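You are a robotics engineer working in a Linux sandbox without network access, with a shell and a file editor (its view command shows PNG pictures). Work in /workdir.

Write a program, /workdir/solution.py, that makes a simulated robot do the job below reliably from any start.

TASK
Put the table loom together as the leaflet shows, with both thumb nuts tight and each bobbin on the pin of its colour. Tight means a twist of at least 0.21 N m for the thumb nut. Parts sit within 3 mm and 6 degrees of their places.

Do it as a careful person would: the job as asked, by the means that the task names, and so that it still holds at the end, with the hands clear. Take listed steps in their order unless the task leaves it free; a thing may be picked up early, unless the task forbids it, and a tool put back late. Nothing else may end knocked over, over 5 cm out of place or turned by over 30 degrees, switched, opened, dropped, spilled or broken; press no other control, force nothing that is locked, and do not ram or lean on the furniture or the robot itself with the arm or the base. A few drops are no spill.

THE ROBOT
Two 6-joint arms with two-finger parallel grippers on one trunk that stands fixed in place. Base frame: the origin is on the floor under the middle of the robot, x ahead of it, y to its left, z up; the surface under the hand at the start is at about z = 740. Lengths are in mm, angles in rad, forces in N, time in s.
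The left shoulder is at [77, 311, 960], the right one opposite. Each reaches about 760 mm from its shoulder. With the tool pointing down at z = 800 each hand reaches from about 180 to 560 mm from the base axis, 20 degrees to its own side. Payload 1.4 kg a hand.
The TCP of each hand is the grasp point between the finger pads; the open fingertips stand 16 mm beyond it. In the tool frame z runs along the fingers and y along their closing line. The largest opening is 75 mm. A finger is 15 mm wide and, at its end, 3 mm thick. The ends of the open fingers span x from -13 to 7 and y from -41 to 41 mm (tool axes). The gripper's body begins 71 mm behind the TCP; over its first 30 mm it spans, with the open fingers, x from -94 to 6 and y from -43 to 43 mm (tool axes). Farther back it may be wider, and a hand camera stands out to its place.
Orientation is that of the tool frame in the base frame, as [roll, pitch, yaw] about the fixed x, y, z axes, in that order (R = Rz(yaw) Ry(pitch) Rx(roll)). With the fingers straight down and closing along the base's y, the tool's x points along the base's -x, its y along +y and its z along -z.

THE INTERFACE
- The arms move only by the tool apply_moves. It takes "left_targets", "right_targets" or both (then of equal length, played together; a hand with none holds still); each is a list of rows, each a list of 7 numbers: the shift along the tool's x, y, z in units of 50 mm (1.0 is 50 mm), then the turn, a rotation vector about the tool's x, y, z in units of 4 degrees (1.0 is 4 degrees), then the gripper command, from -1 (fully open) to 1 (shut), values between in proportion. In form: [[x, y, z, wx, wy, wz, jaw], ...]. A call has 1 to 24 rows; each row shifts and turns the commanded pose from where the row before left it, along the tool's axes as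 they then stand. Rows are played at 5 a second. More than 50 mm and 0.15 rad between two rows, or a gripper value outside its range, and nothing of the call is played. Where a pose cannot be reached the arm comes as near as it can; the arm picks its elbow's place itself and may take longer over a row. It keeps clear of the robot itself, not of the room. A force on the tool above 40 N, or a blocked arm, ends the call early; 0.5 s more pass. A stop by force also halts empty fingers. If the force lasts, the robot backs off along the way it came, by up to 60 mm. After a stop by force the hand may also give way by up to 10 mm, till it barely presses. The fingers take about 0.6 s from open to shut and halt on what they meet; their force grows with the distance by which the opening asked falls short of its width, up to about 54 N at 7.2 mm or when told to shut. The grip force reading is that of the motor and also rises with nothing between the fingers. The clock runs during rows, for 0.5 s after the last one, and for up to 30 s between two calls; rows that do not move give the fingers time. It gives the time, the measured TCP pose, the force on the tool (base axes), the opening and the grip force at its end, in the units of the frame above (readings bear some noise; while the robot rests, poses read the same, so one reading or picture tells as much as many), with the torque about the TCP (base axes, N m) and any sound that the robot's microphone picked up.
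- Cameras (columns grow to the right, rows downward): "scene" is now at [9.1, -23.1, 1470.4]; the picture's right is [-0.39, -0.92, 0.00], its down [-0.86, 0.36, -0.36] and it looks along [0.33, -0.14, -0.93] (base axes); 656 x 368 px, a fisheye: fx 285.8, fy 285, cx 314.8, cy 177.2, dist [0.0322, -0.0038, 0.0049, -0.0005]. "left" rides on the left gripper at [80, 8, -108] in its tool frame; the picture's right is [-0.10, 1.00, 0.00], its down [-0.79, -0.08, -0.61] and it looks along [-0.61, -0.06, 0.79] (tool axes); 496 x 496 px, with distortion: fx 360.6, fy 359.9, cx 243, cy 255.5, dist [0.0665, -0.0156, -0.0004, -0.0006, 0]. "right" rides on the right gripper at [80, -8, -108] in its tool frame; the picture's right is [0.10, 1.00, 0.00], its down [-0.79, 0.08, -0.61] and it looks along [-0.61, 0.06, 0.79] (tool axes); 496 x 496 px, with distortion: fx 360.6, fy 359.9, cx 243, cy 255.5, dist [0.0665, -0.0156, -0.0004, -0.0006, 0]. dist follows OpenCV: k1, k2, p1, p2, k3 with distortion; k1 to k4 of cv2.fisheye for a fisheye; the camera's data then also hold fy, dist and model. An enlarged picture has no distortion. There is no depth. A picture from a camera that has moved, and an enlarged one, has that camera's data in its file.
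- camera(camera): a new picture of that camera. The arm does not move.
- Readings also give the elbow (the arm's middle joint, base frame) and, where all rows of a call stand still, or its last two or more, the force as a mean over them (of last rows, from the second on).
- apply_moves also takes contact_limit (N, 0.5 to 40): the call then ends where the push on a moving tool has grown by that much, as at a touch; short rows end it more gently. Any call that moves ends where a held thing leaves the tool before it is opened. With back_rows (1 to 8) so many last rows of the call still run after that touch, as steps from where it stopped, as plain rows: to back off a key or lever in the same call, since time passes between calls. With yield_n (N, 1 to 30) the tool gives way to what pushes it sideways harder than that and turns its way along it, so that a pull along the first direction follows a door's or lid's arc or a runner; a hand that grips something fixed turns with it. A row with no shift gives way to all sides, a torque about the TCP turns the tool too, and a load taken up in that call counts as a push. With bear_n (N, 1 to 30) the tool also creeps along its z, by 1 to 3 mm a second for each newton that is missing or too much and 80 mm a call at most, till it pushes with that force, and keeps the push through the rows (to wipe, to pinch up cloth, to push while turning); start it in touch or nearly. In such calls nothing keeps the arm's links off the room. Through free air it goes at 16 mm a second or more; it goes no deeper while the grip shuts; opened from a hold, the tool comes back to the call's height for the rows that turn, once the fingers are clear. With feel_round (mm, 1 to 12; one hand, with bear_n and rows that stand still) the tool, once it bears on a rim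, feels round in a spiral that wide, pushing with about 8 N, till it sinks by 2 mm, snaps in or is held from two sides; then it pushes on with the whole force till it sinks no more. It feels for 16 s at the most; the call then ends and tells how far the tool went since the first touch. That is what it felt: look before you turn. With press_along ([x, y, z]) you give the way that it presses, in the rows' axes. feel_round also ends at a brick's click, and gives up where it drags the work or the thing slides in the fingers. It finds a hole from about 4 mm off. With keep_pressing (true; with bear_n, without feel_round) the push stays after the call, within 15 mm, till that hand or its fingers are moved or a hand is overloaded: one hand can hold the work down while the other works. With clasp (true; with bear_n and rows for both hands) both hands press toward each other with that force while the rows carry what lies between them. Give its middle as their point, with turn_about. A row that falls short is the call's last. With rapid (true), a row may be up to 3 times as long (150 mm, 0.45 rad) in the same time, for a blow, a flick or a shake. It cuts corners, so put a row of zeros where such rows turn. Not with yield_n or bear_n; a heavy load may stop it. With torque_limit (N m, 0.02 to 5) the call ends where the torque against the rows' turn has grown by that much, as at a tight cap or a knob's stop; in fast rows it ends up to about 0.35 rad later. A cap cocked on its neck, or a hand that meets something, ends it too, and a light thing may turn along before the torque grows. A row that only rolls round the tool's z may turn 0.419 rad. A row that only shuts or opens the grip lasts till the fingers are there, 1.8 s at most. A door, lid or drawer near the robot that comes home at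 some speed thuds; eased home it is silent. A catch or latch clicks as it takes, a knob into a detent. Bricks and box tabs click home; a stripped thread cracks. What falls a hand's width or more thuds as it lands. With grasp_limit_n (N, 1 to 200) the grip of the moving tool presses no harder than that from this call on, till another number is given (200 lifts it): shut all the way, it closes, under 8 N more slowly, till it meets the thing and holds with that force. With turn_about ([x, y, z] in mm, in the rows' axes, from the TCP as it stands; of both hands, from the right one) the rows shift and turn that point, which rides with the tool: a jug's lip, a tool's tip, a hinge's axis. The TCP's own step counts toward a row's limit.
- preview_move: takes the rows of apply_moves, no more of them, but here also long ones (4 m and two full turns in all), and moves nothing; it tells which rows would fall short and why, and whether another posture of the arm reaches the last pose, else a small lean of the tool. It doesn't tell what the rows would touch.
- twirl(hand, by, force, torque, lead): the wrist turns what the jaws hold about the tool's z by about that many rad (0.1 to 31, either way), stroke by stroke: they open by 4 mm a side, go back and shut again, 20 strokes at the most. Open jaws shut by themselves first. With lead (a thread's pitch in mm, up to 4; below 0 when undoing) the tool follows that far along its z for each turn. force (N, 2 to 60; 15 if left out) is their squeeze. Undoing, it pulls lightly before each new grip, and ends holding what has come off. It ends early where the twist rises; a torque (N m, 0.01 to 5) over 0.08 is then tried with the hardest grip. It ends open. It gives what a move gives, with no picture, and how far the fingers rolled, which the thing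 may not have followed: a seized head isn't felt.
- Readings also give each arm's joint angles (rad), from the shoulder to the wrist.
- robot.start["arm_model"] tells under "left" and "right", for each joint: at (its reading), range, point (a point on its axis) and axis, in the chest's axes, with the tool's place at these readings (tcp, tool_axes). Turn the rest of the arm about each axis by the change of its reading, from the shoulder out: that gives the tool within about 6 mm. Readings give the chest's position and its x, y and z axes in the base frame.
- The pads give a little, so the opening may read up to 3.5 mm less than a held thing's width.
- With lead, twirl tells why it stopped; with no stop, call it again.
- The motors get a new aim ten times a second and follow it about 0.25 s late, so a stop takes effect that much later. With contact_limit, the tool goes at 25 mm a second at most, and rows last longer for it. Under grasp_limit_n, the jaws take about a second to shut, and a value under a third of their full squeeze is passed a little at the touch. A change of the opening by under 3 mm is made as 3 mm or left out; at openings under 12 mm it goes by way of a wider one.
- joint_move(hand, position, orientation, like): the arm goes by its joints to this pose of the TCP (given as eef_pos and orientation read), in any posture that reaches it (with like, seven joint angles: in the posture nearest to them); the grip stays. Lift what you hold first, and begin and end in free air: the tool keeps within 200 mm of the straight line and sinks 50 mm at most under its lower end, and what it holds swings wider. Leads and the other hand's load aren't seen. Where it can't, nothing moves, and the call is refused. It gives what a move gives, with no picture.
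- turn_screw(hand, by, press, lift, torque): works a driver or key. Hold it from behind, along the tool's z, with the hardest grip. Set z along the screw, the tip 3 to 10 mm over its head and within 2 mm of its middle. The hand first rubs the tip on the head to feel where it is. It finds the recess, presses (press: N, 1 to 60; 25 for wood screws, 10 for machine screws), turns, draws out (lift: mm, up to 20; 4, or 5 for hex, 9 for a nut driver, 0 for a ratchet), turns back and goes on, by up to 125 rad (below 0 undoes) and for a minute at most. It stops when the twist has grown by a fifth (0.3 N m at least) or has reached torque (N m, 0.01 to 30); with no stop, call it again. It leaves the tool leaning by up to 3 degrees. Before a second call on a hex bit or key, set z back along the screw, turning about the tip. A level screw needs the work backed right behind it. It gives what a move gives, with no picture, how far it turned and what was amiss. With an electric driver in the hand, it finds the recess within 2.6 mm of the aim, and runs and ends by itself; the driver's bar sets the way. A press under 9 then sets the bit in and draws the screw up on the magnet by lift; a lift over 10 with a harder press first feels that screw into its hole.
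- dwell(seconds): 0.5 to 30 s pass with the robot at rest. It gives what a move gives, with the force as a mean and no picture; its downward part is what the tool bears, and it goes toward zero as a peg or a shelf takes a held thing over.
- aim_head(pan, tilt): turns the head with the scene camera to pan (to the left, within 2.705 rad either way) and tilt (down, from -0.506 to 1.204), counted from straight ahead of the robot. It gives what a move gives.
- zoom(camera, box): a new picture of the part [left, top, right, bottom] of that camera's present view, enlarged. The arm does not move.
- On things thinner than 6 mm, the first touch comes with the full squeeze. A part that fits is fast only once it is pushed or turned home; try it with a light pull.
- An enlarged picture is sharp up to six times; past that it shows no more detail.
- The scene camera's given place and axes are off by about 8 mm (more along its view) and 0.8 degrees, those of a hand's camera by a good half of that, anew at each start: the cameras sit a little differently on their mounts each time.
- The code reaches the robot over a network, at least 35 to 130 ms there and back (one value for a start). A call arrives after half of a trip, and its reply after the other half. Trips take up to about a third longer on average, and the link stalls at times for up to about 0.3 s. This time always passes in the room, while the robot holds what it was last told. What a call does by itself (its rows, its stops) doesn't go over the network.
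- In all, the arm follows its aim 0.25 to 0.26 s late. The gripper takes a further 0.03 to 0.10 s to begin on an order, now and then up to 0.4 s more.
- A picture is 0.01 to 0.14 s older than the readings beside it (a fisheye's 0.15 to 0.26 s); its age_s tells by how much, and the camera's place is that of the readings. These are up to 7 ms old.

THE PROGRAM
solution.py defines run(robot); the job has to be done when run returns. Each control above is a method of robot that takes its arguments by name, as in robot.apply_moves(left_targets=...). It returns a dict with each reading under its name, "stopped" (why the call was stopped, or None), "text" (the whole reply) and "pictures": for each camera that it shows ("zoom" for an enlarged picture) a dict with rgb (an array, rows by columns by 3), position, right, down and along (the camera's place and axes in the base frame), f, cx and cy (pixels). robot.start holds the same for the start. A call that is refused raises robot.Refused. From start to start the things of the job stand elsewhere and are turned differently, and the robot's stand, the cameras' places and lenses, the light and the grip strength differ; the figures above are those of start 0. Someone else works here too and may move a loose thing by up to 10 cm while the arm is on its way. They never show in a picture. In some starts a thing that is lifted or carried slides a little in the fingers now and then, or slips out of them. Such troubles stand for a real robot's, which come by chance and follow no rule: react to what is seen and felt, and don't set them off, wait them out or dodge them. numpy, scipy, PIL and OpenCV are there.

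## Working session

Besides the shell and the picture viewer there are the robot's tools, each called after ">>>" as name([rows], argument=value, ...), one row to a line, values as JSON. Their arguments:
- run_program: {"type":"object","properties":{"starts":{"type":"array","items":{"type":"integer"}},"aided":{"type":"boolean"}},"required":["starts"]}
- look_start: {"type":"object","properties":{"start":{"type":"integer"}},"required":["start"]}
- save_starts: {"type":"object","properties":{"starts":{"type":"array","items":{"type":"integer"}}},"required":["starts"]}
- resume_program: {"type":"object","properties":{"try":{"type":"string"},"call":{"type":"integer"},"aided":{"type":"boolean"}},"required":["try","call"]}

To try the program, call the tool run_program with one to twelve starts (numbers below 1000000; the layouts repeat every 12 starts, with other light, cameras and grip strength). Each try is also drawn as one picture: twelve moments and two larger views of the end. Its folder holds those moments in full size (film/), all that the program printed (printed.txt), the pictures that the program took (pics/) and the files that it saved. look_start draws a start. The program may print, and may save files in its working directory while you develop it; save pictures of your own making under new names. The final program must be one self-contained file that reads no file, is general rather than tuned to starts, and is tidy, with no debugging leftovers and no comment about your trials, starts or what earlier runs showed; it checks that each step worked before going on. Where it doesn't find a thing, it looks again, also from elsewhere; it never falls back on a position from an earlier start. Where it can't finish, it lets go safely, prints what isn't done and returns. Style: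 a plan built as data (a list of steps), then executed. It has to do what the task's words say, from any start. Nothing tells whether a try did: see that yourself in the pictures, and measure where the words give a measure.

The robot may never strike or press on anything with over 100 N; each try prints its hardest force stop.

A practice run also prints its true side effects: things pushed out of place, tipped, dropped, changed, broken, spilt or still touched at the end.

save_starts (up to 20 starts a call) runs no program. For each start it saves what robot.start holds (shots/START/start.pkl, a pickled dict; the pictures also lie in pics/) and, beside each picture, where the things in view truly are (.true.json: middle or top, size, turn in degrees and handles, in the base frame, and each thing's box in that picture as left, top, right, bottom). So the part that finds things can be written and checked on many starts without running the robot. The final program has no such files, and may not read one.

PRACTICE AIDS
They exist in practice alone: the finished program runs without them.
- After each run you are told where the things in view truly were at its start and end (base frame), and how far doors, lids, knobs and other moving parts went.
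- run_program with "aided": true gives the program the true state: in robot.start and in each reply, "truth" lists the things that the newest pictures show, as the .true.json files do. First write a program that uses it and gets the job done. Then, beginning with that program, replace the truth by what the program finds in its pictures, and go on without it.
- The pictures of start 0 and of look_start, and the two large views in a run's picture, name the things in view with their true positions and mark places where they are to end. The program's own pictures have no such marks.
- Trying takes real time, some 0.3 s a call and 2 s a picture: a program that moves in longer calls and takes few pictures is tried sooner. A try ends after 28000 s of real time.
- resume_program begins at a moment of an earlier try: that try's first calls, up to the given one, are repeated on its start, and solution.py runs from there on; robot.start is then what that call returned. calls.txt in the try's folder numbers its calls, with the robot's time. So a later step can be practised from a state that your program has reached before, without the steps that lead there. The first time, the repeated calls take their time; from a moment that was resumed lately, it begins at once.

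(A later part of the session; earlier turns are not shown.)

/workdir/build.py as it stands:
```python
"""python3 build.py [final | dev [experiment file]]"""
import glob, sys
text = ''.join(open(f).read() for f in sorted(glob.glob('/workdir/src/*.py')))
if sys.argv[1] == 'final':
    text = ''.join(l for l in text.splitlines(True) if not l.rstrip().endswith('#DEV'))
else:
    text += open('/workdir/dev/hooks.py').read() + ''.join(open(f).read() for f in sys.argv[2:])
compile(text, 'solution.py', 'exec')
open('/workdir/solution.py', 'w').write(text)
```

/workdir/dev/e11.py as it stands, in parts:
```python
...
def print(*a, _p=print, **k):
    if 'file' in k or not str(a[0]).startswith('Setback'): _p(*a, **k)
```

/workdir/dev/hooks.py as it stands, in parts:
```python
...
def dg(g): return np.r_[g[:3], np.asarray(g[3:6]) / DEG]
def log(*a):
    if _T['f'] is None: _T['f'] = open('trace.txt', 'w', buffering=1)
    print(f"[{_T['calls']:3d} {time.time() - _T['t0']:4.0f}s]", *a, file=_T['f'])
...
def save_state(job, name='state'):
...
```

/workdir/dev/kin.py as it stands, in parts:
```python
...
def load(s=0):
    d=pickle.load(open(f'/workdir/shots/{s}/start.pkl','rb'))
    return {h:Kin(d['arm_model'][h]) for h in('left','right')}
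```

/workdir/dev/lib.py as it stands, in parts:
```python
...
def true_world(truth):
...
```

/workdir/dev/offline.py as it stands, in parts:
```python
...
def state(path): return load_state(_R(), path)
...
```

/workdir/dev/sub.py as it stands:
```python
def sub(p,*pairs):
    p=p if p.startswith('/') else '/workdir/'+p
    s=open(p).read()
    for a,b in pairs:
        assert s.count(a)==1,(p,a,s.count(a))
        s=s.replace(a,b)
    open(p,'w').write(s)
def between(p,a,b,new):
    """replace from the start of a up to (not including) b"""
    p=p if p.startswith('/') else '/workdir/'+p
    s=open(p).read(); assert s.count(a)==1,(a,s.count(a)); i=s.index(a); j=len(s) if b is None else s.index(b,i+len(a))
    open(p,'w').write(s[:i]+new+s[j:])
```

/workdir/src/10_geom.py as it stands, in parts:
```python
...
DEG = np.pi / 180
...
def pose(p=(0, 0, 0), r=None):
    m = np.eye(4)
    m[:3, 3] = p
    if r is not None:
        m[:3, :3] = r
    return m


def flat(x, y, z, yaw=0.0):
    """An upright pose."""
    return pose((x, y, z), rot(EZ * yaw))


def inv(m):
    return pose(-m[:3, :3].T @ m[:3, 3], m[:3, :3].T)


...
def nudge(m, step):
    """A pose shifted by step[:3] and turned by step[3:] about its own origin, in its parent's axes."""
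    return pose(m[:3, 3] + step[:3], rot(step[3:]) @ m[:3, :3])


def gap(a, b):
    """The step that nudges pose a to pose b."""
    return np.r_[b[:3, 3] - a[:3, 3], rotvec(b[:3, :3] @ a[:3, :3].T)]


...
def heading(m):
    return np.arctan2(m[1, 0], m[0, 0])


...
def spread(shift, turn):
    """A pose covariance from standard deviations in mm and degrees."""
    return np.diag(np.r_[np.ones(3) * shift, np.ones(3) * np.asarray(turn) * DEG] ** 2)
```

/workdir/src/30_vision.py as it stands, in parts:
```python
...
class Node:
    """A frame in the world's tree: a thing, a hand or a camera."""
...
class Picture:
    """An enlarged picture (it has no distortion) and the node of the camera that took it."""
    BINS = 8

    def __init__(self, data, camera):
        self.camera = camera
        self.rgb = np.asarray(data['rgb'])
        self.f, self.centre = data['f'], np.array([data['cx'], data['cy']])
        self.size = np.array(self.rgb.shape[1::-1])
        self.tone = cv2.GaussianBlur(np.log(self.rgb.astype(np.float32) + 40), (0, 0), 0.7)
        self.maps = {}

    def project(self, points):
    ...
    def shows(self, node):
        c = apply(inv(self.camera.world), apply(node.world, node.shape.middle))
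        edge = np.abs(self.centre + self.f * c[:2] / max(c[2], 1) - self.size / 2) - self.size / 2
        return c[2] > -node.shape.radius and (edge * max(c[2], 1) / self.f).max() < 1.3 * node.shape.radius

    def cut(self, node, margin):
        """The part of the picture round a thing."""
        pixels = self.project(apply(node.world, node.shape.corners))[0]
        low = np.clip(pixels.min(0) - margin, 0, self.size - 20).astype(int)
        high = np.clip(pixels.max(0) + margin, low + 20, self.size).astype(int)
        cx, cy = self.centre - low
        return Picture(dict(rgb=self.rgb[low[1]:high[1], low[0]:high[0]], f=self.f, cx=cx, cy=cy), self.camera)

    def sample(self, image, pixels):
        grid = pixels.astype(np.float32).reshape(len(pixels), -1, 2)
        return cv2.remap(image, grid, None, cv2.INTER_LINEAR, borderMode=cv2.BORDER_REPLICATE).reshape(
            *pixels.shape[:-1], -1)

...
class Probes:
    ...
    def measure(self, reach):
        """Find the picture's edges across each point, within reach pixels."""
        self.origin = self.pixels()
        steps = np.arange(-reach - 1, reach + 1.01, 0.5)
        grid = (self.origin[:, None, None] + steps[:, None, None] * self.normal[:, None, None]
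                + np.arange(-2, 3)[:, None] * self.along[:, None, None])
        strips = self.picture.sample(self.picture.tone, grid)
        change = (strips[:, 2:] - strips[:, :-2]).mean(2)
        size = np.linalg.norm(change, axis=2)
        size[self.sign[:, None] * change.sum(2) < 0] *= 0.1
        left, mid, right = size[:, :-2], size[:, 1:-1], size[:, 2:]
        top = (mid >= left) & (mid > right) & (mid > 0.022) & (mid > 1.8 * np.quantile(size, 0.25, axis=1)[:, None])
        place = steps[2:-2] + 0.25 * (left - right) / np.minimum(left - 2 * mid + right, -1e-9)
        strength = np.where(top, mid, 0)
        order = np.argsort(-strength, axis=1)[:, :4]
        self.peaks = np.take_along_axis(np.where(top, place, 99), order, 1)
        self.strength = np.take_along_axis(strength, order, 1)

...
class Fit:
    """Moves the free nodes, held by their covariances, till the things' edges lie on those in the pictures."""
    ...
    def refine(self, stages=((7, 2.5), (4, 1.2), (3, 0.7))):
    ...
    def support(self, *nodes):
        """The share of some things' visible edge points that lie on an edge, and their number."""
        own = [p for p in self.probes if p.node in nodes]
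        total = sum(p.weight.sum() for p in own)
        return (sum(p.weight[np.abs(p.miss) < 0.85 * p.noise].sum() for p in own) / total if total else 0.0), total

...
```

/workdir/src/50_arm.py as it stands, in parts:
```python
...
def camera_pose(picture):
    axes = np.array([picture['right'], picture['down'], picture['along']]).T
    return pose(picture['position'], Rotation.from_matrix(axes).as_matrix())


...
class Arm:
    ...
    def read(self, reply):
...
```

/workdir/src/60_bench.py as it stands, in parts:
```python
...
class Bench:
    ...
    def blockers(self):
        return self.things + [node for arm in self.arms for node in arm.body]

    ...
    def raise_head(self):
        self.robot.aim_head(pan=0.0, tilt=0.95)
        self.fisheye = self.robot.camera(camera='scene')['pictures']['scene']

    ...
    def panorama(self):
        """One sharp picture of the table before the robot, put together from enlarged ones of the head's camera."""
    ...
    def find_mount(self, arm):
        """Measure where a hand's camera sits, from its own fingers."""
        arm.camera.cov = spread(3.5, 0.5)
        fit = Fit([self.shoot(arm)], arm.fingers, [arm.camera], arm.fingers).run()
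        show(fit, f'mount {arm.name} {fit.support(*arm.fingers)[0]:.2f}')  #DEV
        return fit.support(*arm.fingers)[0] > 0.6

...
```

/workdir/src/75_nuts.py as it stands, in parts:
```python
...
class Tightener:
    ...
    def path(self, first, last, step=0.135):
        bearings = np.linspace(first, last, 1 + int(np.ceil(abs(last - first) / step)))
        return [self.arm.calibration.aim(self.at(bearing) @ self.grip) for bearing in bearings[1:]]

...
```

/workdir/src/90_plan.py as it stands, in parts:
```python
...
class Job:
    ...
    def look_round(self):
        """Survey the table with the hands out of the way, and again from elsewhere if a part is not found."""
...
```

View /tmp/m.jpg

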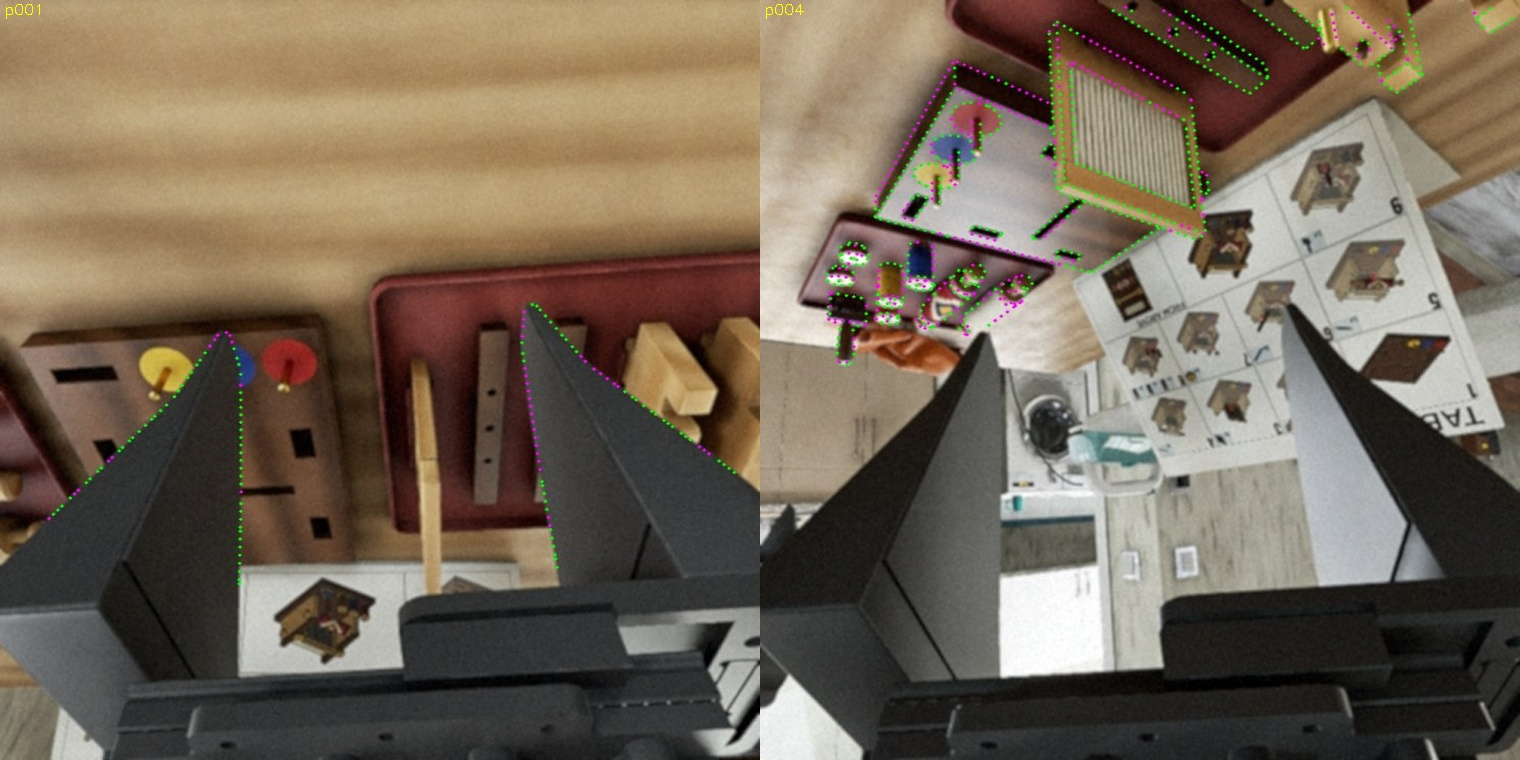

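```bash
cd /workdir && cat > /tmp/t5.py <<'E'
exec(open('/workdir/dev/offline.py').read())
variants={
 'log':lambda r:np.log(r+40),
 'srgb':lambda r:r/120,
 'sqrt':lambda r:np.sqrt(r+10)/5.5,
 'lin':lambda r:(r/255)**2.2*2.5,
 'g1.5':lambda r:(r/255)**1.5*2.2,
}
for k in (28,32,24,33):
    run=f'026_start{k}'
    job=state(sorted(glob.glob(f'/workdir/runs/{run}/state_*.pkl'))[0]); b=job.bench
    data=pickle.load(open(f'/workdir/runs/{run}/calib.pkl','rb')); fits=pickle.load(open(f'/tmp/cal{k}.pkl','rb'))
    truth={}
    for d in data:
        for t in d['truth'] or []: truth[(t['name'],round(t['centre'][0]/10),round(t['centre'][1]/10))]=t
    things=[t for t in true_world(truth.values()) if 'tray' not in t.name and 'leaflet' not in t.name]
    for arm in b.arms:
        res={v:[] for v in variants}
        for d,f in [(d,f) for d,f in zip(data,fits) if d['arm']==arm.name and d['tag']=='pose'][::3]:
            pd=dict(d['pic']); pd['rgb']=cv2.imdecode(pd['rgb'],1)
            for fi,s in zip(arm.fingers,(-1,1)): fi.local=pose((0,s*d['width']/2,0))
            for v,fn in variants.items():
                pic=Picture(pd,arm.camera); pic.tone=cv2.GaussianBlur(fn(pic.rgb.astype(np.float32)),(0,0),0.7)
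                arm.hand.local=f['true']; arm.hand.cov=spread(3,1); rest=[t for t in things if pic.shows(t)]
                fit=Fit([pic],rest,[arm.hand],things+[arm.hand]+arm.fingers); fit.refine(((4,1),(3,.7)))
                m=np.concatenate([p.miss for p in fit.probes]); res[v].append((fit.support(*rest)[0],np.sqrt(np.mean(m[np.abs(m)<2.2]**2)),np.mean(np.abs(m)<2.2)))
        print(k,arm.name,'  '.join(f'{v} {np.mean(r,0).round(2)}' for v,r in res.items()))
E
python3 /tmp/t5.py
```

```text
28 left log [0.84 0.66 0.94]  srgb [0.84 0.62 0.93]  sqrt [0.84 0.65 0.94]  lin [0.82 0.59 0.89]  g1.5 [0.83 0.6  0.92]
28 right log [0.89 0.56 0.96]  srgb [0.88 0.57 0.95]  sqrt [0.89 0.56 0.96]  lin [0.85 0.59 0.93]  g1.5 [0.87 0.57 0.95]
32 left log [0.83 0.65 0.94]  srgb [0.83 0.62 0.93]  sqrt [0.84 0.64 0.94]  lin [0.8  0.57 0.88]  g1.5 [0.82 0.59 0.91]
32 right log [0.88 0.57 0.96]  srgb [0.87 0.59 0.96]  sqrt [0.88 0.57 0.96]  lin [0.82 0.61 0.92]  g1.5 [0.85 0.61 0.95]
24 left log [0.87 0.58 0.95]  srgb [0.87 0.55 0.95]  sqrt [0.87 0.57 0.95]  lin [0.82 0.53 0.89]  g1.5 [0.86 0.55 0.94]
24 right log [0.84 0.66 0.94]  srgb [0.84 0.63 0.93]  sqrt [0.84 0.65 0.94]  lin [0.8  0.62 0.89]  g1.5 [0.83 0.62 0.92]
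33 left log [0.67 0.85 0.9 ]  srgb [0.78 0.72 0.9 ]  sqrt [0.69 0.82 0.9 ]  lin [0.77 0.6  0.85]  g1.5 [0.79 0.64 0.88]
33 right log [0.83 0.66 0.94]  srgb [0.83 0.63 0.94]  sqrt [0.83 0.65 0.94]  lin [0.79 0.65 0.9 ]  g1.5 [0.82 0.63 0.93]
```

```bash
cd /workdir && python3 - <<'E'
import sys; sys.path.insert(0,'dev')
from sub import *
sub('src/30_vision.py',
("""        self.tone = cv2.GaussianBlur(np.log(self.rgb.astype(np.float32) + 40), (0, 0), 0.7)
""","""        self.tone = cv2.GaussianBlur(np.log(self.rgb.astype(np.float32) + 40), (0, 0), 0.7)
        self.light = cv2.GaussianBlur((self.rgb.astype(np.float32) + 40) ** self.GAMMA, (0, 0), 0.7)
"""),
("    BINS = 8\n","    BINS, GAMMA = 8, 1.5\n"),
("""        strips = self.picture.sample(self.picture.tone, grid)
        change = (strips[:, 2:] - strips[:, :-2]).mean(2)
""","""        strips = self.picture.sample(self.picture.light, grid).mean(2)
        change = (strips[:, 2:] - strips[:, :-2]) / (Picture.GAMMA * strips.mean(1, keepdims=True))
"""))
s=open('/tmp/t5.py').read()
s=s[:s.index('variants=')]+'variants={"1":1,"1.3":1.3,"1.6":1.6,"2":2}\n'+s[s.index('for k in'):]
s=s.replace("pic=Picture(pd,arm.camera); pic.tone=cv2.GaussianBlur(fn(pic.rgb.astype(np.float32)),(0,0),0.7)","Picture.GAMMA=fn; pic=Picture(pd,arm.camera)")
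open('/tmp/t5.py','w').write(s)
E
python3 /tmp/t5.py
```

```text
28 left 1 [0.85 0.61 0.93]  1.3 [0.85 0.61 0.93]  1.6 [0.84 0.6  0.93]  2 [0.84 0.59 0.92]
28 right 1 [0.89 0.56 0.96]  1.3 [0.88 0.56 0.95]  1.6 [0.88 0.56 0.95]  2 [0.87 0.57 0.95]
32 left 1 [0.84 0.62 0.93]  1.3 [0.83 0.61 0.93]  1.6 [0.84 0.6  0.92]  2 [0.83 0.6  0.92]
32 right 1 [0.86 0.59 0.96]  1.3 [0.86 0.6  0.96]  1.6 [0.86 0.6  0.95]  2 [0.85 0.61 0.95]
24 left 1 [0.87 0.55 0.95]  1.3 [0.87 0.55 0.95]  1.6 [0.87 0.55 0.94]  2 [0.86 0.55 0.94]
24 right 1 [0.84 0.63 0.93]  1.3 [0.84 0.63 0.93]  1.6 [0.83 0.63 0.92]  2 [0.82 0.62 0.92]
33 left 1 [0.78 0.73 0.9 ]  1.3 [0.79 0.69 0.89]  1.6 [0.8  0.66 0.88]  2 [0.8  0.63 0.88]
33 right 1 [0.83 0.64 0.94]  1.3 [0.83 0.63 0.94]  1.6 [0.83 0.64 0.94]  2 [0.82 0.64 0.94]
```

```bash
cd /workdir && python3 - <<'E'
import sys; sys.path.insert(0,'dev')
from sub import *
sub('src/30_vision.py',
("""        self.tone = cv2.GaussianBlur(np.log(self.rgb.astype(np.float32) + 40), (0, 0), 0.7)
        self.light = cv2.GaussianBlur((self.rgb.astype(np.float32) + 40) ** self.GAMMA, (0, 0), 0.7)
""","""        self.light = cv2.GaussianBlur(self.rgb.astype(np.float32) + 40, (0, 0), 0.7)
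        self.tone = np.log(self.light)
"""),
("    BINS, GAMMA = 8, 1.5\n","    BINS = 8\n"),
("(Picture.GAMMA * strips.mean(1, keepdims=True))","strips.mean(1, keepdims=True)"))
E
cat > dev/e13.py <<'E'
def experiment(R):
    job = Job(R); b = job.bench; B = job.builder
    b.raise_head()
    for arm in b.arms: b.find_mount(arm)
    job.look_round(); save_state(job); data = []
    for pan, tilt in ((0, .95), (.4, .55), (-.4, .55), (-.45, 1.15), (.45, 1.15), (0, .95)):
        r = R.aim_head(pan=pan, tilt=tilt); log(r['text'][-300:].replace('\n', ' | '), list(r['pictures']))
        b.fisheye = R.camera(camera='scene')['pictures']['scene']
        p = b.panorama(); log(pan, tilt, p.size, camera_pose(b.fisheye)[:3, 3])
        data.append(dict(rgb=cv2.imencode('.png', p.rgb)[1], f=p.f, cx=p.centre[0], cy=p.centre[1], nominal=camera_pose(b.fisheye), truth=R.last.get('truth')))
    pickle.dump(data, open('head.pkl', 'wb'))
E
python3 build.py dev dev/e13.py
```

```text
(no output)
```

>>> run_program(starts=[26,34,33], aided=true)

```text
start 26: the program ran to its end; ended at 55 s after 76 calls; force stops 0; side effects: none; picture: runs/027_start26/film.png
truly, at the start (base frame, mm): loom side middle [560.0, 295.0, 797.0], turned -90.0 degrees; top rail middle [560.0, 195.0, 750.0], turned -90.0 degrees; loom side middle [560.0, 245.0, 797.0], turned -90.0 degrees; top rail middle [560.0, 145.0, 750.0], turned -90.0 degrees; kilim roller middle [581.0, -336.0, 760.0], turned -88.0 degrees; warp roller middle [644.0, -334.0, 760.0], turned -88.0 degrees; slatted heddle middle [560.0, 95.0, 803.0], turned 0.0 degrees; weaving comb middle [482.0, -429.0, 790.0], turned 2.0 degrees; red bobbin middle [534.0, -390.0, 766.0], turned 97.0 degrees; blue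 bobbin middle [513.0, -246.0, 766.0], turned -88.0 degrees; yellow bobbin middle [524.0, -327.0, 766.0], turned 145.0 degrees; thumb nut middle [452.0, -280.0, 751.0], turned 92.0 degrees; thumb nut middle [454.0, -345.0, 751.0], turned 92.0 degrees; red yarn tray middle [550.0, -337.0, 747.0], turned -88.0 degrees; yellow t-shirt middle [635.0, 434.0, 775.0], its own corners (two of the hem, then the upper outer ends) [[656.0, 344.0, 754.0], [669.0, 429.0, 742.0], [707.0, 504.0, 741.0], [545.0, 395.0, 744.0]], the middle of its top edge [594.0, 520.0, 744.0], 22% lying open; orange napkin middle [619.0, -567.0, 758.0], its own corners [[627.0, -548.0, 741.0], [721.0, -593.0, 741.0], [531.0, -557.0, 780.0], [483.0, -553.0, 741.0]], 22% lying open
truly, at the end (base frame, mm): loom side middle [560.0, 295.0, 797.0], turned -90.0 degrees; top rail middle [560.0, 195.0, 750.0], turned -90.0 degrees; loom side middle [560.0, 245.0, 797.0], turned -90.0 degrees; top rail middle [560.0, 145.0, 750.0], turned -90.0 degrees; kilim roller middle [581.0, -336.0, 760.0], turned -88.0 degrees; warp roller middle [644.0, -334.0, 760.0], turned -88.0 degrees; slatted heddle middle [560.0, 95.0, 803.0], turned 0.0 degrees; weaving comb middle [482.0, -429.0, 790.0], turned 2.0 degrees; red bobbin middle [534.0, -390.0, 766.0], turned 97.0 degrees; blue bobbin middle [513.0, -246.0, 766.0], turned -88.0 degrees; yellow bobbin middle [524.0, -327.0, 766.0], turned 145.0 degrees; thumb nut middle [452.0, -280.0, 751.0], turned 92.0 degrees; thumb nut middle [454.0, -345.0, 751.0], turned 92.0 degrees; red yarn tray middle [550.0, -337.0, 747.0], turned -88.0 degrees; yellow t-shirt middle [635.0, 434.0, 775.0], its own corners (two of the hem, then the upper outer ends) [[656.0, 344.0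, 754.0], [669.0, 429.0, 742.0], [707.0, 504.0, 741.0], [545.0, 395.0, 744.0]], the middle of its top edge [594.0, 520.0, 744.0], 22% lying open; red frame tray middle [560.0, 195.0, 747.0], turned -90.0 degrees

start 34: the program ran to its end; ended at 51 s after 76 calls; force stops 0; side effects: none; picture: runs/027_start34/film.png
truly, at the start (base frame, mm): loom side middle [560.0, 345.0, 797.0], turned -90.0 degrees; top rail middle [560.0, 245.0, 750.0], turned -90.0 degrees; loom side middle [560.0, 295.0, 797.0], turned -90.0 degrees; top rail middle [560.0, 195.0, 750.0], turned -90.0 degrees; kilim roller middle [602.0, -291.0, 760.0], turned -91.0 degrees; warp roller middle [665.0, -292.0, 760.0], turned -91.0 degrees; slatted heddle middle [560.0, 145.0, 803.0], turned 0.0 degrees; weaving comb middle [499.0, -379.0, 790.0], turned -1.0 degrees; red bobbin middle [536.0, -322.0, 766.0], turned -91.0 degrees; blue bobbin middle [539.0, -198.0, 766.0], turned -91.0 degrees; yellow bobbin middle [538.0, -260.0, 766.0], turned -91.0 degrees; thumb nut middle [476.0, -229.0, 751.0], turned 89.0 degrees; thumb nut middle [475.0, -294.0, 751.0], turned 89.0 degrees; red yarn tray middle [571.0, -290.0, 747.0], turned -91.0 degrees; orange napkin middle [619.0, -517.0, 758.0], its own corners [[627.0, -498.0, 741.0], [721.0, -543.0, 741.0], [531.0, -507.0, 780.0], [483.0, -503.0, 741.0]], 22% lying open; yellow t-shirt middle [635.0, 484.0, 775.0], its own corners (two of the hem, then the upper outer ends) [[656.0, 394.0, 754.0], [669.0, 479.0, 742.0], [707.0, 554.0, 741.0], [545.0, 445.0, 744.0]], the middle of its top edge [594.0, 570.0, 744.0], 22% lying open
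truly, at the end (base frame, mm): loom side middle [560.0, 345.0, 797.0], turned -90.0 degrees; top rail middle [560.0, 245.0, 750.0], turned -90.0 degrees; loom side middle [560.0, 295.0, 797.0], turned -90.0 degrees; top rail middle [560.0, 195.0, 750.0], turned -90.0 degrees; kilim roller middle [602.0, -291.0, 760.0], turned -91.0 degrees; warp roller middle [665.0, -292.0, 760.0], turned -91.0 degrees; slatted heddle middle [560.0, 145.0, 803.0], turned 0.0 degrees; weaving comb middle [499.0, -379.0, 790.0], turned -1.0 degrees; red bobbin middle [536.0, -322.0, 766.0], turned -91.0 degrees; blue bobbin middle [539.0, -198.0, 766.0], turned -91.0 degrees; yellow bobbin middle [538.0, -260.0, 766.0], turned -91.0 degrees; thumb nut middle [476.0, -229.0, 751.0], turned 89.0 degrees; thumb nut middle [475.0, -294.0, 751.0], turned 89.0 degrees; red yarn tray middle [571.0, -290.0, 747.0], turned -91.0 degrees; red frame tray middle [560.0, 245.0, 747.0], turned -90.0 degrees; yellow t-shirt middle [635.0, 484.0, 775.0], its own corners (two of the hem, then the upper outer ends) [[656.0, 394.0, 754.0], [669.0, 479.0, 742.0], [707.0, 554.0, 741.0], [545.0, 445.0, 744.0]], the middle of its top edge [594.0, 570.0, 744.0], 22% lying open

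start 33: the program ran to its end; ended at 52 s after 76 calls; force stops 0; side effects: none; picture: runs/027_start33/film.png
truly, at the start (base frame, mm): loom side middle [560.0, 395.0, 797.0], turned -90.0 degrees; top rail middle [560.0, 295.0, 750.0], turned -90.0 degrees; loom side middle [560.0, 345.0, 797.0], turned -90.0 degrees; top rail middle [560.0, 245.0, 750.0], turned -90.0 degrees; kilim roller middle [591.0, -235.0, 760.0], turned -90.0 degrees; warp roller middle [654.0, -235.0, 760.0], turned -90.0 degrees; slatted heddle middle [560.0, 195.0, 803.0], turned 0.0 degrees; weaving comb middle [490.0, -325.0, 790.0], turned 0.0 degrees; red bobbin middle [526.0, -267.0, 766.0], turned -90.0 degrees; blue bobbin middle [526.0, -143.0, 766.0], turned -90.0 degrees; yellow bobbin middle [513.0, -210.0, 766.0], turned 85.0 degrees; thumb nut middle [464.0, -175.0, 751.0], turned 90.0 degrees; thumb nut middle [464.0, -240.0, 751.0], turned 90.0 degrees; red frame tray middle [560.0, 295.0, 747.0], turned -90.0 degrees; loom board middle [585.0, 30.0, 766.0], turned -90.0 degrees; orange napkin middle [619.0, -467.0, 758.0], its own corners [[627.0, -448.0, 741.0], [721.0, -493.0, 741.0], [531.0, -457.0, 780.0], [483.0, -453.0, 741.0]], 22% lying open
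truly, at the end (base frame, mm): loom side middle [560.0, 395.0, 797.0], turned -90.0 degrees; top rail middle [560.0, 295.0, 750.0], turned -90.0 degrees; loom side middle [560.0, 345.0, 797.0], turned -90.0 degrees; top rail middle [560.0, 245.0, 750.0], turned -90.0 degrees; kilim roller middle [591.0, -235.0, 760.0], turned -90.0 degrees; warp roller middle [654.0, -235.0, 760.0], turned -90.0 degrees; slatted heddle middle [560.0, 195.0, 803.0], turned 0.0 degrees; weaving comb middle [490.0, -325.0, 790.0], turned 0.0 degrees; red bobbin middle [526.0, -267.0, 766.0], turned -90.0 degrees; blue bobbin middle [526.0, -143.0, 766.0], turned -90.0 degrees; yellow bobbin middle [513.0, -210.0, 766.0], turned 85.0 degrees; thumb nut middle [464.0, -175.0, 751.0], turned 90.0 degrees; thumb nut middle [464.0, -240.0, 751.0], turned 90.0 degrees; red frame tray middle [560.0, 295.0, 747.0], turned -90.0 degrees; red yarn tray middle [560.0, -235.0, 747.0], turned -90.0 degrees; orange napkin middle [619.0, -467.0, 758.0], its own corners [[627.0, -448.0, 741.0], [721.0, -493.0, 741.0], [531.0, -457.0, 780.0], [483.0, -453.0, 741.0]], 22% lying open
```

```bash
cd /workdir && tail -14 runs/027_start26/trace.txt | cut -c1-200; cat > /tmp/t6.py <<'E'
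exec(open('/workdir/dev/offline.py').read())
for k in (26,34,33):
    run=f'027_start{k}'
    job=state(sorted(glob.glob(f'/workdir/runs/{run}/state_*.pkl'))[0]); b=job.bench
    data=pickle.load(open(f'/workdir/runs/{run}/head.pkl','rb'))
    parts=[t for t in b.things if t.name!='tray']
    print(k,'board',b.board.at,heading(b.board.world)/DEG)
    mount=inv(data[0]['nominal'])@b.head.local; noms=[]; cams=[]; covs=[]
    for d in data:
        d['rgb']=cv2.imdecode(d['rgb'],1); cam=Node('h',d['nominal']@mount,cov=spread(10,1))
        fit=Fit([Picture(d,cam)],parts,[cam],b.blockers()).run()
        print('  ',dg(gap(np.eye(4),inv(d['nominal'])@cam.local)),np.round(fit.support(*parts),2),dg(np.sqrt(np.diag(fit.posterior))))
        noms.append(d['nominal']); cams.append(cam.local); covs.append(fit.posterior)
    from scipy.optimize import least_squares
    for use in ([0,1,2,3,4,5],[0,1,2],[0,2,4],[0,3,1],[0,1]):
        def res(x):
            W=flat(x[6],x[7],0,x[8]); M=nudge(np.eye(4),x[:6])
            return np.concatenate([np.linalg.solve(np.linalg.cholesky(covs[i]+spread(.1,.01)),gap(cams[i],inv(W)@noms[i]@M)) for i in use]+[x[:3]/8,x[3:6]/(0.8*DEG)])
        s=least_squares(res,np.zeros(9)); W=flat(s.x[6],s.x[7],0,s.x[8])
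        print('   use',use,'board',(W@b.board.world)[:3,3],round(heading(W@b.board.world)/DEG,2),'mount',dg(s.x[:6]),'chi',round(2*s.cost,1))
E
python3 /tmp/t6.py
```

```text
[ 16   76s] saved state 16
[ 17   77s] que: [0.01, 0.02, -0.01] | right_width: 75.1 | right_finger_force: 0.2 | right_joint angles: [-0.347, 0.131, 0.0, 1.564, 1.152, 0.963, -1.1] | right_elbow: [111.1, -318.0, 1222.0] | chest 
[ 26   91s] 0 0.95 [2447  811] [  32.8    0.  1487.9]
[ 27   94s] e: [0.03, 0.05, -0.02] | right_width: 75.1 | right_finger_force: 0.1 | right_joint angles: [-0.347, 0.131, 0.0, 1.564, 1.152, 0.963, -1.1] | right_elbow: [111.1, -318.0, 1222.0] | chest po
[ 36  112s] 0.4 0.55 [3640 2623] [  44.9   38.2 1523.7]
[ 37  115s] ue: [0.04, 0.0, 0.02] | right_width: 75.1 | right_finger_force: 0.0 | right_joint angles: [-0.347, 0.131, 0.0, 1.564, 1.152, 0.963, -1.1] | right_elbow: [111.1, -318.0, 1222.0] | chest pos
[ 46  135s] -0.4 0.55 [3650 2641] [  44.8  -38.6 1523.7]
[ 47  138s] que: [0.04, 0.02, 0.0] | right_width: 75.1 | right_finger_force: 0.0 | right_joint angles: [-0.347, 0.131, 0.0, 1.564, 1.152, 0.963, -1.1] | right_elbow: [111.1, -318.0, 1222.0] | chest po
[ 56  152s] -0.45 1.15 [2326 1613] [  11.4  -27.7 1473.5]
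[ 57  155s] que: [0.02, 0.0, -0.02] | right_width: 75.1 | right_finger_force: 0.1 | right_joint angles: [-0.347, 0.131, 0.0, 1.564, 1.152, 0.963, -1.1] | right_elbow: [111.1, -318.0, 1222.0] | chest p
[ 66  171s] 0.45 1.15 [2326 1612] [  11.4   27.6 1473.5]
[ 67  173s] ue: [-0.01, 0.01, -0.03] | right_width: 75.1 | right_finger_force: 0.0 | right_joint angles: [-0.347, 0.131, 0.0, 1.564, 1.152, 0.963, -1.1] | right_elbow: [111.1, -318.0, 1222.0] | chest 
[ 76  188s] 0 0.95 [2447  812] [  32.7   -0.1 1487.8]
[ 76  188s] end; robot time 151 cpu 32 clock Nonebash:  6633 Killed                     python3 /tmp/t6.py
```

```bash
cd /workdir && free -g | head -2; python3 - <<'E'
s=open('/tmp/t6.py').read()
s=s.replace("fit=Fit([Picture(d,cam)],parts,[cam],b.blockers()).run()","""P=Picture(d,cam); fit=Fit([P.cut(b.board,60)],parts,[cam],b.blockers()).run()
        if sys.argv[1]=='all':
            best=cam.local; cam.local=d['nominal']@mount; fit=Fit([P],parts,[cam],b.blockers()); cam.local=best; fit.refine()
        del P; d['rgb']=None""")
open('/tmp/t6.py','w').write(s)
E
python3 /tmp/t6.py all; python3 /tmp/t6.py board | grep -v "^   \["
```

```text
               total        used        free      shared  buff/cache   available
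Mem:               3           0           3           0           0           3
26 board [594.81 -58.48 740.  ] 0.9198353613549514
   [ 1.   -3.38 -3.79 -0.08  0.02  0.01] [   0.85 2676.7 ] [0.49 0.54 0.38 0.03 0.04 0.02]
   [ 4.09 -0.47 -2.4  -0.17 -0.23  0.22] [   0.82 3446.  ] [0.43 0.47 0.31 0.02 0.03 0.02]
   [-2.79  0.51 -3.91 -0.07 -0.29  0.31] [   0.84 3259.9 ] [0.49 0.48 0.35 0.02 0.04 0.02]
   [-2.89 -3.98 -6.08 -0.09  0.14 -0.02] [   0.84 2887.3 ] [0.42 0.5  0.35 0.02 0.03 0.02]
   [ 5.9  -4.76 -5.36 -0.14  0.21 -0.08] [   0.84 2975.3 ] [0.4  0.48 0.33 0.02 0.03 0.02]
   [ 1.01 -3.78 -3.85 -0.1   0.02  0.01] [   0.85 2675.7 ] [0.49 0.54 0.38 0.03 0.04 0.02]
   use [0, 1, 2, 3, 4, 5] board [583.46 -69.47 740.  ] -0.04 mount [  3.31   3.11 -10.23  -0.2    0.53   0.8 ] chi 178.4
   use [0, 1, 2] board [583.57 -70.11 740.  ] -0.08 mount [  3.31   3.44 -10.44  -0.2    0.56   0.8 ] chi 81.5
   use [0, 2, 4] board [584.64 -73.89 740.  ] -0.23 mount [ 5.9   3.74 -9.29 -0.11  0.65  0.95] chi 33.4
   use [0, 3, 1] board [584.68 -65.55 740.  ] 0.12 mount [ 0.91  3.78 -9.55 -0.12  0.43  0.67] chi 36.1
   use [0, 1] board [584.37 -64.92 740.  ] 0.06 mount [-0.56  3.8  -9.34 -0.13  0.48  0.69] chi 14.0
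34 board [592.33 -17.57 740.  ] -0.10405399909131643
   [-1.04  0.73  1.61 -0.04 -0.32  0.29] [   0.86 2683.  ] [0.48 0.48 0.38 0.02 0.04 0.02]
   [ 0.5   2.11  4.59 -0.14 -0.21  0.14] [   0.83 3391.8 ] [0.45 0.47 0.33 0.02 0.03 0.02]
   [-2.68  4.53  0.22 -0.02 -0.37  0.27] [   0.85 3364.  ] [0.46 0.44 0.36 0.02 0.04 0.02]
   [-4.58  2.25 -0.85  0.03 -0.33  0.35] [   0.85 2902.3 ] [0.47 0.45 0.4  0.02 0.04 0.02]
   [ 1.   -3.01  1.89 -0.14 -0.22  0.36] [   0.85 2976.6 ] [0.42 0.46 0.35 0.02 0.03 0.02]
   [-1.53  0.99  1.84 -0.01 -0.29  0.28] [   0.87 2686.6 ] [0.48 0.49 0.39 0.02 0.04 0.02]
   use [0, 1, 2, 3, 4, 5] board [584.77 -20.08 740.  ] 0.04 mount [ 3.21  5.46 -3.07 -0.13 -0.44  0.17] chi 253.5
   use [0, 1, 2] board [584.89 -20.7  740.  ] 0.0 mount [ 3.49  5.71 -3.31 -0.13 -0.42  0.17] chi 89.1
   use [0, 2, 4] board [586.27 -24.18 740.  ] -0.13 mount [ 5.78  5.75 -2.05 -0.05 -0.34  0.32] chi 58.2
   use [0, 3, 1] board [585.18 -16.52 740.  ] 0.15 mount [ 0.57  6.65 -2.85 -0.04 -0.49  0.08] chi 59.9
   use [0, 1] board [585.04 -16.62 740.  ] 0.13 mount [ 0.11  6.25 -2.59 -0.09 -0.46  0.07] chi 29.1
33 board [575.54  27.92 740.  ] 0.06030328755811658
   [-0.5   3.89  3.75  0.68  0.3  -0.27] [   0.88 2692.6 ] [0.45 0.47 0.36 0.02 0.04 0.02]
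   [-4.29  1.17  1.09  0.63  0.27 -0.29] [   0.9 3370.3] [0.4  0.41 0.29 0.02 0.03 0.01]
   [ 2.16  0.6   0.83  0.68  0.3  -0.27] [   0.91 3588.6 ] [0.42 0.37 0.32 0.02 0.03 0.01]
   [ 3.49  3.34  5.43  0.7   0.29 -0.23] [   0.91 2970.3 ] [0.39 0.4  0.34 0.02 0.03 0.02]
   [-4.03  3.94  5.21  0.64  0.31 -0.26] [   0.9 2912.2] [0.38 0.44 0.32 0.02 0.03 0.02]
   [-0.78  3.64  3.49  0.66  0.32 -0.26] [   0.89 2691.6 ] [0.45 0.47 0.36 0.02 0.04 0.02]
   use [0, 1, 2, 3, 4, 5] board [584.19  28.43 740.  ] -0.01 mount [-1.29 -3.89  8.36  0.63  0.31 -0.2 ] chi 88.1
   use [0, 1, 2] board [584.37  27.54 740.  ] -0.05 mount [-1.1  -3.98  8.43  0.62  0.35 -0.2 ] chi 45.8
   use [0, 2, 4] board [584.75  26.74 740.  ] -0.08 mount [-0.34 -3.77  8.72  0.66  0.36 -0.15] chi 36.4
   use [0, 3, 1] board [584.58  30.3  740.  ] 0.05 mount [-2.37 -3.53  8.71  0.67  0.26 -0.25] chi 34.5
   use [0, 1] board [584.3  30.7 740. ] 0.0 mount [-3.61 -3.56  8.86  0.65  0.31 -0.24] chi 8.4
26 board [594.81 -58.48 740.  ] 0.9198353613549514
   use [0, 1, 2, 3, 4, 5] board [584.32 -69.13 740.  ] -0.03 mount [  3.55   0.92 -11.59  -0.29   0.5    0.83] chi 83.9
   use [0, 1, 2] board [584.85 -69.96 740.  ] -0.11 mount [  3.06  -0.43 -11.41  -0.34   0.58   0.84] chi 44.6
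   use [0, 2, 4] board [584.62 -72.17 740.  ] -0.13 mount [  6.16   2.95 -10.37  -0.15   0.53   0.95] chi 14.4
   use [0, 3, 1] board [585.47 -68.56 740.  ] 0.02 mount [  3.12  -0.56 -11.3   -0.32   0.47   0.76] chi 39.7
   use [0, 1] board [586.64 -68.99 740.  ] 0.0 mount [  3.85  -2.56 -10.61  -0.39   0.48   0.8 ] chi 25.6
34 board [592.33 -17.57 740.  ] -0.10405399909131643
   use [0, 1, 2, 3, 4, 5] board [585.13 -19.32 740.  ] -0.01 mount [ 3.96  4.07 -4.21 -0.19 -0.53  0.21] chi 27.6
   use [0, 1, 2] board [585.25 -20.07 740.  ] -0.07 mount [ 4.    4.28 -4.13 -0.18 -0.47  0.23] chi 10.1
   use [0, 2, 4] board [585.49 -20.99 740.  ] -0.04 mount [ 4.91  4.75 -3.61 -0.14 -0.48  0.24] chi 7.2
   use [0, 3, 1] board [585.35 -18.48 740.  ] -0.0 mount [ 3.46  4.27 -3.99 -0.17 -0.55  0.2 ] chi 9.6
   use [0, 1] board [587.04 -16.23 740.  ] 0.09 mount [ 2.89  3.29 -2.56 -0.15 -0.64  0.15] chi 6.2
33 board [575.54  27.92 740.  ] 0.06030328755811658
   use [0, 1, 2, 3, 4, 5] board [584.31  28.81 740.  ] -0.02 mount [-0.78 -4.76  7.85  0.59  0.27 -0.16] chi 30.3
   use [0, 1, 2] board [584.39  28.17 740.  ] -0.08 mount [-1.14 -4.78  7.98  0.58  0.34 -0.15] chi 9.4
   use [0, 2, 4] board [584.53  27.49 740.  ] -0.06 mount [-0.23 -4.38  8.46  0.61  0.32 -0.13] chi 6.2
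   use [0, 3, 1] board [584.52  29.54 740.  ] -0.01 mount [-1.06 -4.53  8.1   0.61  0.24 -0.17] chi 9.2
   use [0, 1] board [585.33  31.65 740.  ] 0.02 mount [-2.84 -4.97  9.26  0.63  0.22 -0.21] chi 5.4
```

```bash
cd /workdir/runs && for k in 24 25 26 27 28 29 30 31 32 35; do echo "== $k"; grep -A14 "STEP fit the warp" 025_start$k/trace.txt | head -22 | grep "  leg\|roller \[" | cut -c1-185 | sed -n '1p;4,6p' ; done
```

```text
== 24
[123  548s]   leg 3.9 right pick [ 643. -418.  769.] lean 24 az -1 tiltY 24 spare 39 room 0.71 put [ 664. -166.  827.] lean 40 az -0 tiltY 40 spare 92 room 0.29 grip [92.  0. 10.]
[131  574s]   p040 look right hand [-0.1 -0.   0.1 -0.  -0.  -0. ] rest [  0.9 175. ] roller [-0.  -0.  -0.   0.  -0.  -0.1] [  0.9 165. ]
[134  583s]   p041 look right hand [-0.2  0.7 -1.1  0.  -0.  -0.1] rest [  0.9 170. ] roller [-0.   0.1  0.   0.   0.5  0. ] [  0.9 156. ]
[138  597s]   p042 look right hand [-5.1 -1.1 -5.4 -0.2  0.4  0.2] rest [  0.7 948.1] roller [-0.1  0.6  0.3  0.  -0.1  0.9] [  0.8 346. ] !roller 0.26/53
== 25
[122  561s]   leg 4.1 right pick [ 659. -428.  770.] lean 24 az -1 tiltY 24 spare 27 room 0.74 put [ 677. -157.  827.] lean 40 az 1 tiltY 40 spare 86 room 0.31 grip [92.  0. 10.]
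[131  592s]   p040 look right hand [-0.3 -0.1 -0.3  0.1  0.   0. ] rest [  0.9 141. ] roller [ 0.3 -0.2  0.4  0.   0.6  0.3] [  0.8 158. ]
[135  609s]   p041 look right hand [ 0.3 -3.5 -1.8 -0.7  0.1 -0. ] rest [  0.8 929.2] roller [-0.2 -1.   0.7 -0.1 -0.4 -1.1] [  0.9 348. ]
[138  617s]   p042 look right hand [ 0.  -0.3 -0.4  0.  -0.  -0. ] rest [  0.8 902.5] roller [ 0.   0.1  0.1  0.  -0.   0.1] [  0.9 330. ]
== 26
[262 1016s]   leg 3.6 right pick [ 654. -411.  770.] lean 24 az 2 tiltY 24 spare 44 room 0.79 put [ 672. -147.  827.] lean 40 az 1 tiltY 40 spare 106 room 0.31 grip [92.  0. 10.]
[270 1041s]   p080 look right hand [ 0.4  0.2 -0.5 -0.1  0.2  0. ] rest [  0.5 157. ] roller [ 0.2 -0.4  0.1 -0.  -0.   0.1] [  0.8 172. ]
[273 1049s]   p081 look right hand [ 0.5 -0.2  0.3 -0.  -0.1 -0. ] rest [  0.5 144. ] roller [-1.3 -0.1 -0.1 -0.   0.4  0.1] [  0.7 156. ]
[277 1064s]   p082 look right hand [ 0.2  1.4 -0.6  0.   0.2  0.1] rest [  0.7 873.7] roller [-1.  -1.2 -0.6 -0.   1.7 -0.9] [  0.7 336. ]
== 27
[199  767s]   leg 5.2 right pick [ 649. -328.  770.] lean 33 az 14 tiltY 32 spare 44 room 0.67 put [662. -63. 826.] lean 48 az 10 tiltY 48 spare 54 room 0.30 grip [92.7  0.  10.2]
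[207  791s]   p061 look right hand [ 0.3 -0.6  0.3  0.1  0.1  0.1] rest [  0.9 157. ] roller [-0.1  0.4 -0.  -0.  -0.   0.1] [  0.9 169. ]
[210  798s]   p062 look right hand [-0.8  1.  -1.1  0.1  0.1  0.1] rest [  0.9 142. ] roller [ 0.2 -0.2  0.2 -0.  -0.1  0.3] [  0.8 156. ]
[214  809s]   p063 look right hand [ 5.1  1.   5.2  0.2 -0.6 -0.2] rest [  0.6 858.9] roller [-0.2 -1.5  0.5  0.3 -0.2 -2.1] [  0.7 351. ]
== 28
[129  572s]   leg 4.3 right pick [ 644. -473.  769.] lean 24 az -1 tiltY 24 spare 23 room 0.80 put [ 663. -212.  827.] lean 32 az -0 tiltY 32 spare 72 room 0.47 grip [92.  0. 10.]
[137  596s]   p042 look right hand [-1.2  0.4  0.3 -0.  -0.  -0. ] rest [  0.9 157. ] roller [ 0.3 -0.  -0.   0.  -0.   0.1] [  0.9 168. ]
[140  604s]   p043 look right hand [-1.3  0.8 -0.6  0.   0.  -0. ] rest [  0.8 144. ] roller [-0.1  0.2 -0.1  0.   0.1 -0.6] [  0.8 158. ]
[144  615s]   p044 look right hand [ 1.5 -1.1  0.9 -0.3  0.1 -0.1] rest [  0.8 923. ] roller [-0.2  1.2  0.5 -0.  -0.2  1.4] [  0.9 339. ]
== 29
[122  533s]   leg 5.3 right pick [ 651. -458.  768.] lean 32 az 2 tiltY 32 spare 29 room 0.84 put [ 669. -205.  827.] lean 40 az 0 tiltY 40 spare 79 room 0.45 grip [92.  0. 10.]
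[131  563s]   p040 look right hand [-0.1  0.1 -0.1  0.  -0.  -0. ] rest [  0.9 141. ] roller [ 0.1  0.2  0.  -0.  -0.2 -0.3] [  0.9 152. ]
[135  579s]   p041 look right hand [ 0.5 -1.3  0.4 -0.1 -0.  -0.1] rest [  0.8 861.7] roller [-0.1  1.1  0.4  0.  -0.1  1.1] [  0.8 337. ]
[138  588s]   p042 look right hand [-0.2  0.  -0.5 -0.1 -0.1 -0. ] rest [  0.8 853.9] roller [-0.  -0.1 -0.  -0.   0.1 -0.1] [  0.8 323. ]
== 30
[122  548s]   leg 5.4 right pick [ 644. -329.  770.] lean 25 az 17 tiltY 24 spare 21 room 0.64 put [666. -62. 826.] lean 48 az 11 tiltY 48 spare 55 room 0.26 grip [92.7  0.  10.2]
[130  574s]   p040 look right hand [-0.   0.8 -0.3 -0.1  0.2 -0. ] rest [  0.9 165. ] roller [ 0.1 -0.3  0.1 -0.   0.   0.1] [  0.9 169. ]
[133  582s]   p041 look right hand [-0.4  1.1  0.   0.   0.1  0.1] rest [  0.9 148. ] roller [ 0.1  0.1 -0.2 -0.   0.1  0. ] [  0.9 155. ]
[137  598s]   p042 look right hand [ 1.9  1.5  6.2  0.7 -0.4 -0.2] rest [  0.7 910.4] roller [ 0.3 -0.8 -0.5  1.4 -0.8 -1.2] [  0.8 357. ]
== 31
[200  792s]   leg 5.7 right pick [ 656. -421.  769.] lean 32 az 1 tiltY 32 spare 15 room 0.69 put [ 663. -158.  827.] lean 40 az -0 tiltY 40 spare 48 room 0.36 grip [92.  0. 10.]
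[208  814s]   p062 look right hand [1.7 0.6 1.1 0.1 0.3 0.1] rest [  0.8 123. ] roller [-1.  -0.5 -0.1  0.   0.  -0.3] [  0.9 173. ]
[211  821s]   p063 look right hand [-0.5 -0.8 -0.   0.   0.1 -0.1] rest [  0.7 120. ] roller [ 0.  -0.2  0.2 -0.  -0.   0.4] [  0.9 160. ]
[215  836s]   p064 look right hand [-0.7 -3.1 -0.6 -0.4  0.  -0.1] rest [  0.7 877.2] roller [-0.4 -1.1  0.9  0.   0.  -1.3] [  0.6 343. ]
== 32
[122  509s]   leg 3.6 right pick [ 655. -419.  770.] lean 24 az -3 tiltY 24 spare 44 room 0.76 put [ 669. -163.  827.] lean 32 az -0 tiltY 32 spare 73 room 0.37 grip [92.  0. 10.]
[130  533s]   p040 look right hand [-0.6 -0.  -0.4 -0.1 -0.1 -0.1] rest [  0.9 154. ] roller [ 0.4 -0.   0.   0.  -0.  -0. ] [  0.9 178. ]
[133  543s]   p041 look right hand [-0.1  0.7 -1.1  0.  -0.1 -0.1] rest [  0.9 143. ] roller [-0.  -0.1 -0.2 -0.   0.1 -0.1] [  1. 165.]
[137  557s]   p042 look right hand [-4.3  2.7 -6.4 -0.   0.6  0.1] rest [  0.7 946.9] roller [-0.3 -0.1 -0.6  0.   2.  -0.2] [  0.8 334. ]
== 35
[128  580s]   leg 5.7 right pick [ 666. -425.  769.] lean 32 az 0 tiltY 32 spare 19 room 0.76 put [ 669. -165.  827.] lean 40 az 0 tiltY 40 spare 54 room 0.42 grip [92.  0. 10.]
[136  610s]   p042 look right hand [-0.   0.  -0.2 -0.1  0.1 -0.1] rest [  0.8 157. ] roller [ 0.2 -0.   0.  -0.  -0.  -0. ] [  0.9 167. ]
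[139  621s]   p043 look right hand [-0.4  0.1 -0.   0.   0.1  0. ] rest [  0.9 138. ] roller [ 0.1 -0.1 -0.  -0.   0.1  0. ] [  0.9 152. ]
[143  636s]   p044 look right hand [ 2.9 -1.4  4.3  0.5 -0.  -0.1] rest [  0.6 918.9] roller [ 1.  -0.8 -2.9 -0.  -0.3 -0.2] [  0.6 349. ] !board 0.19/143 !roller 0.29/41
```

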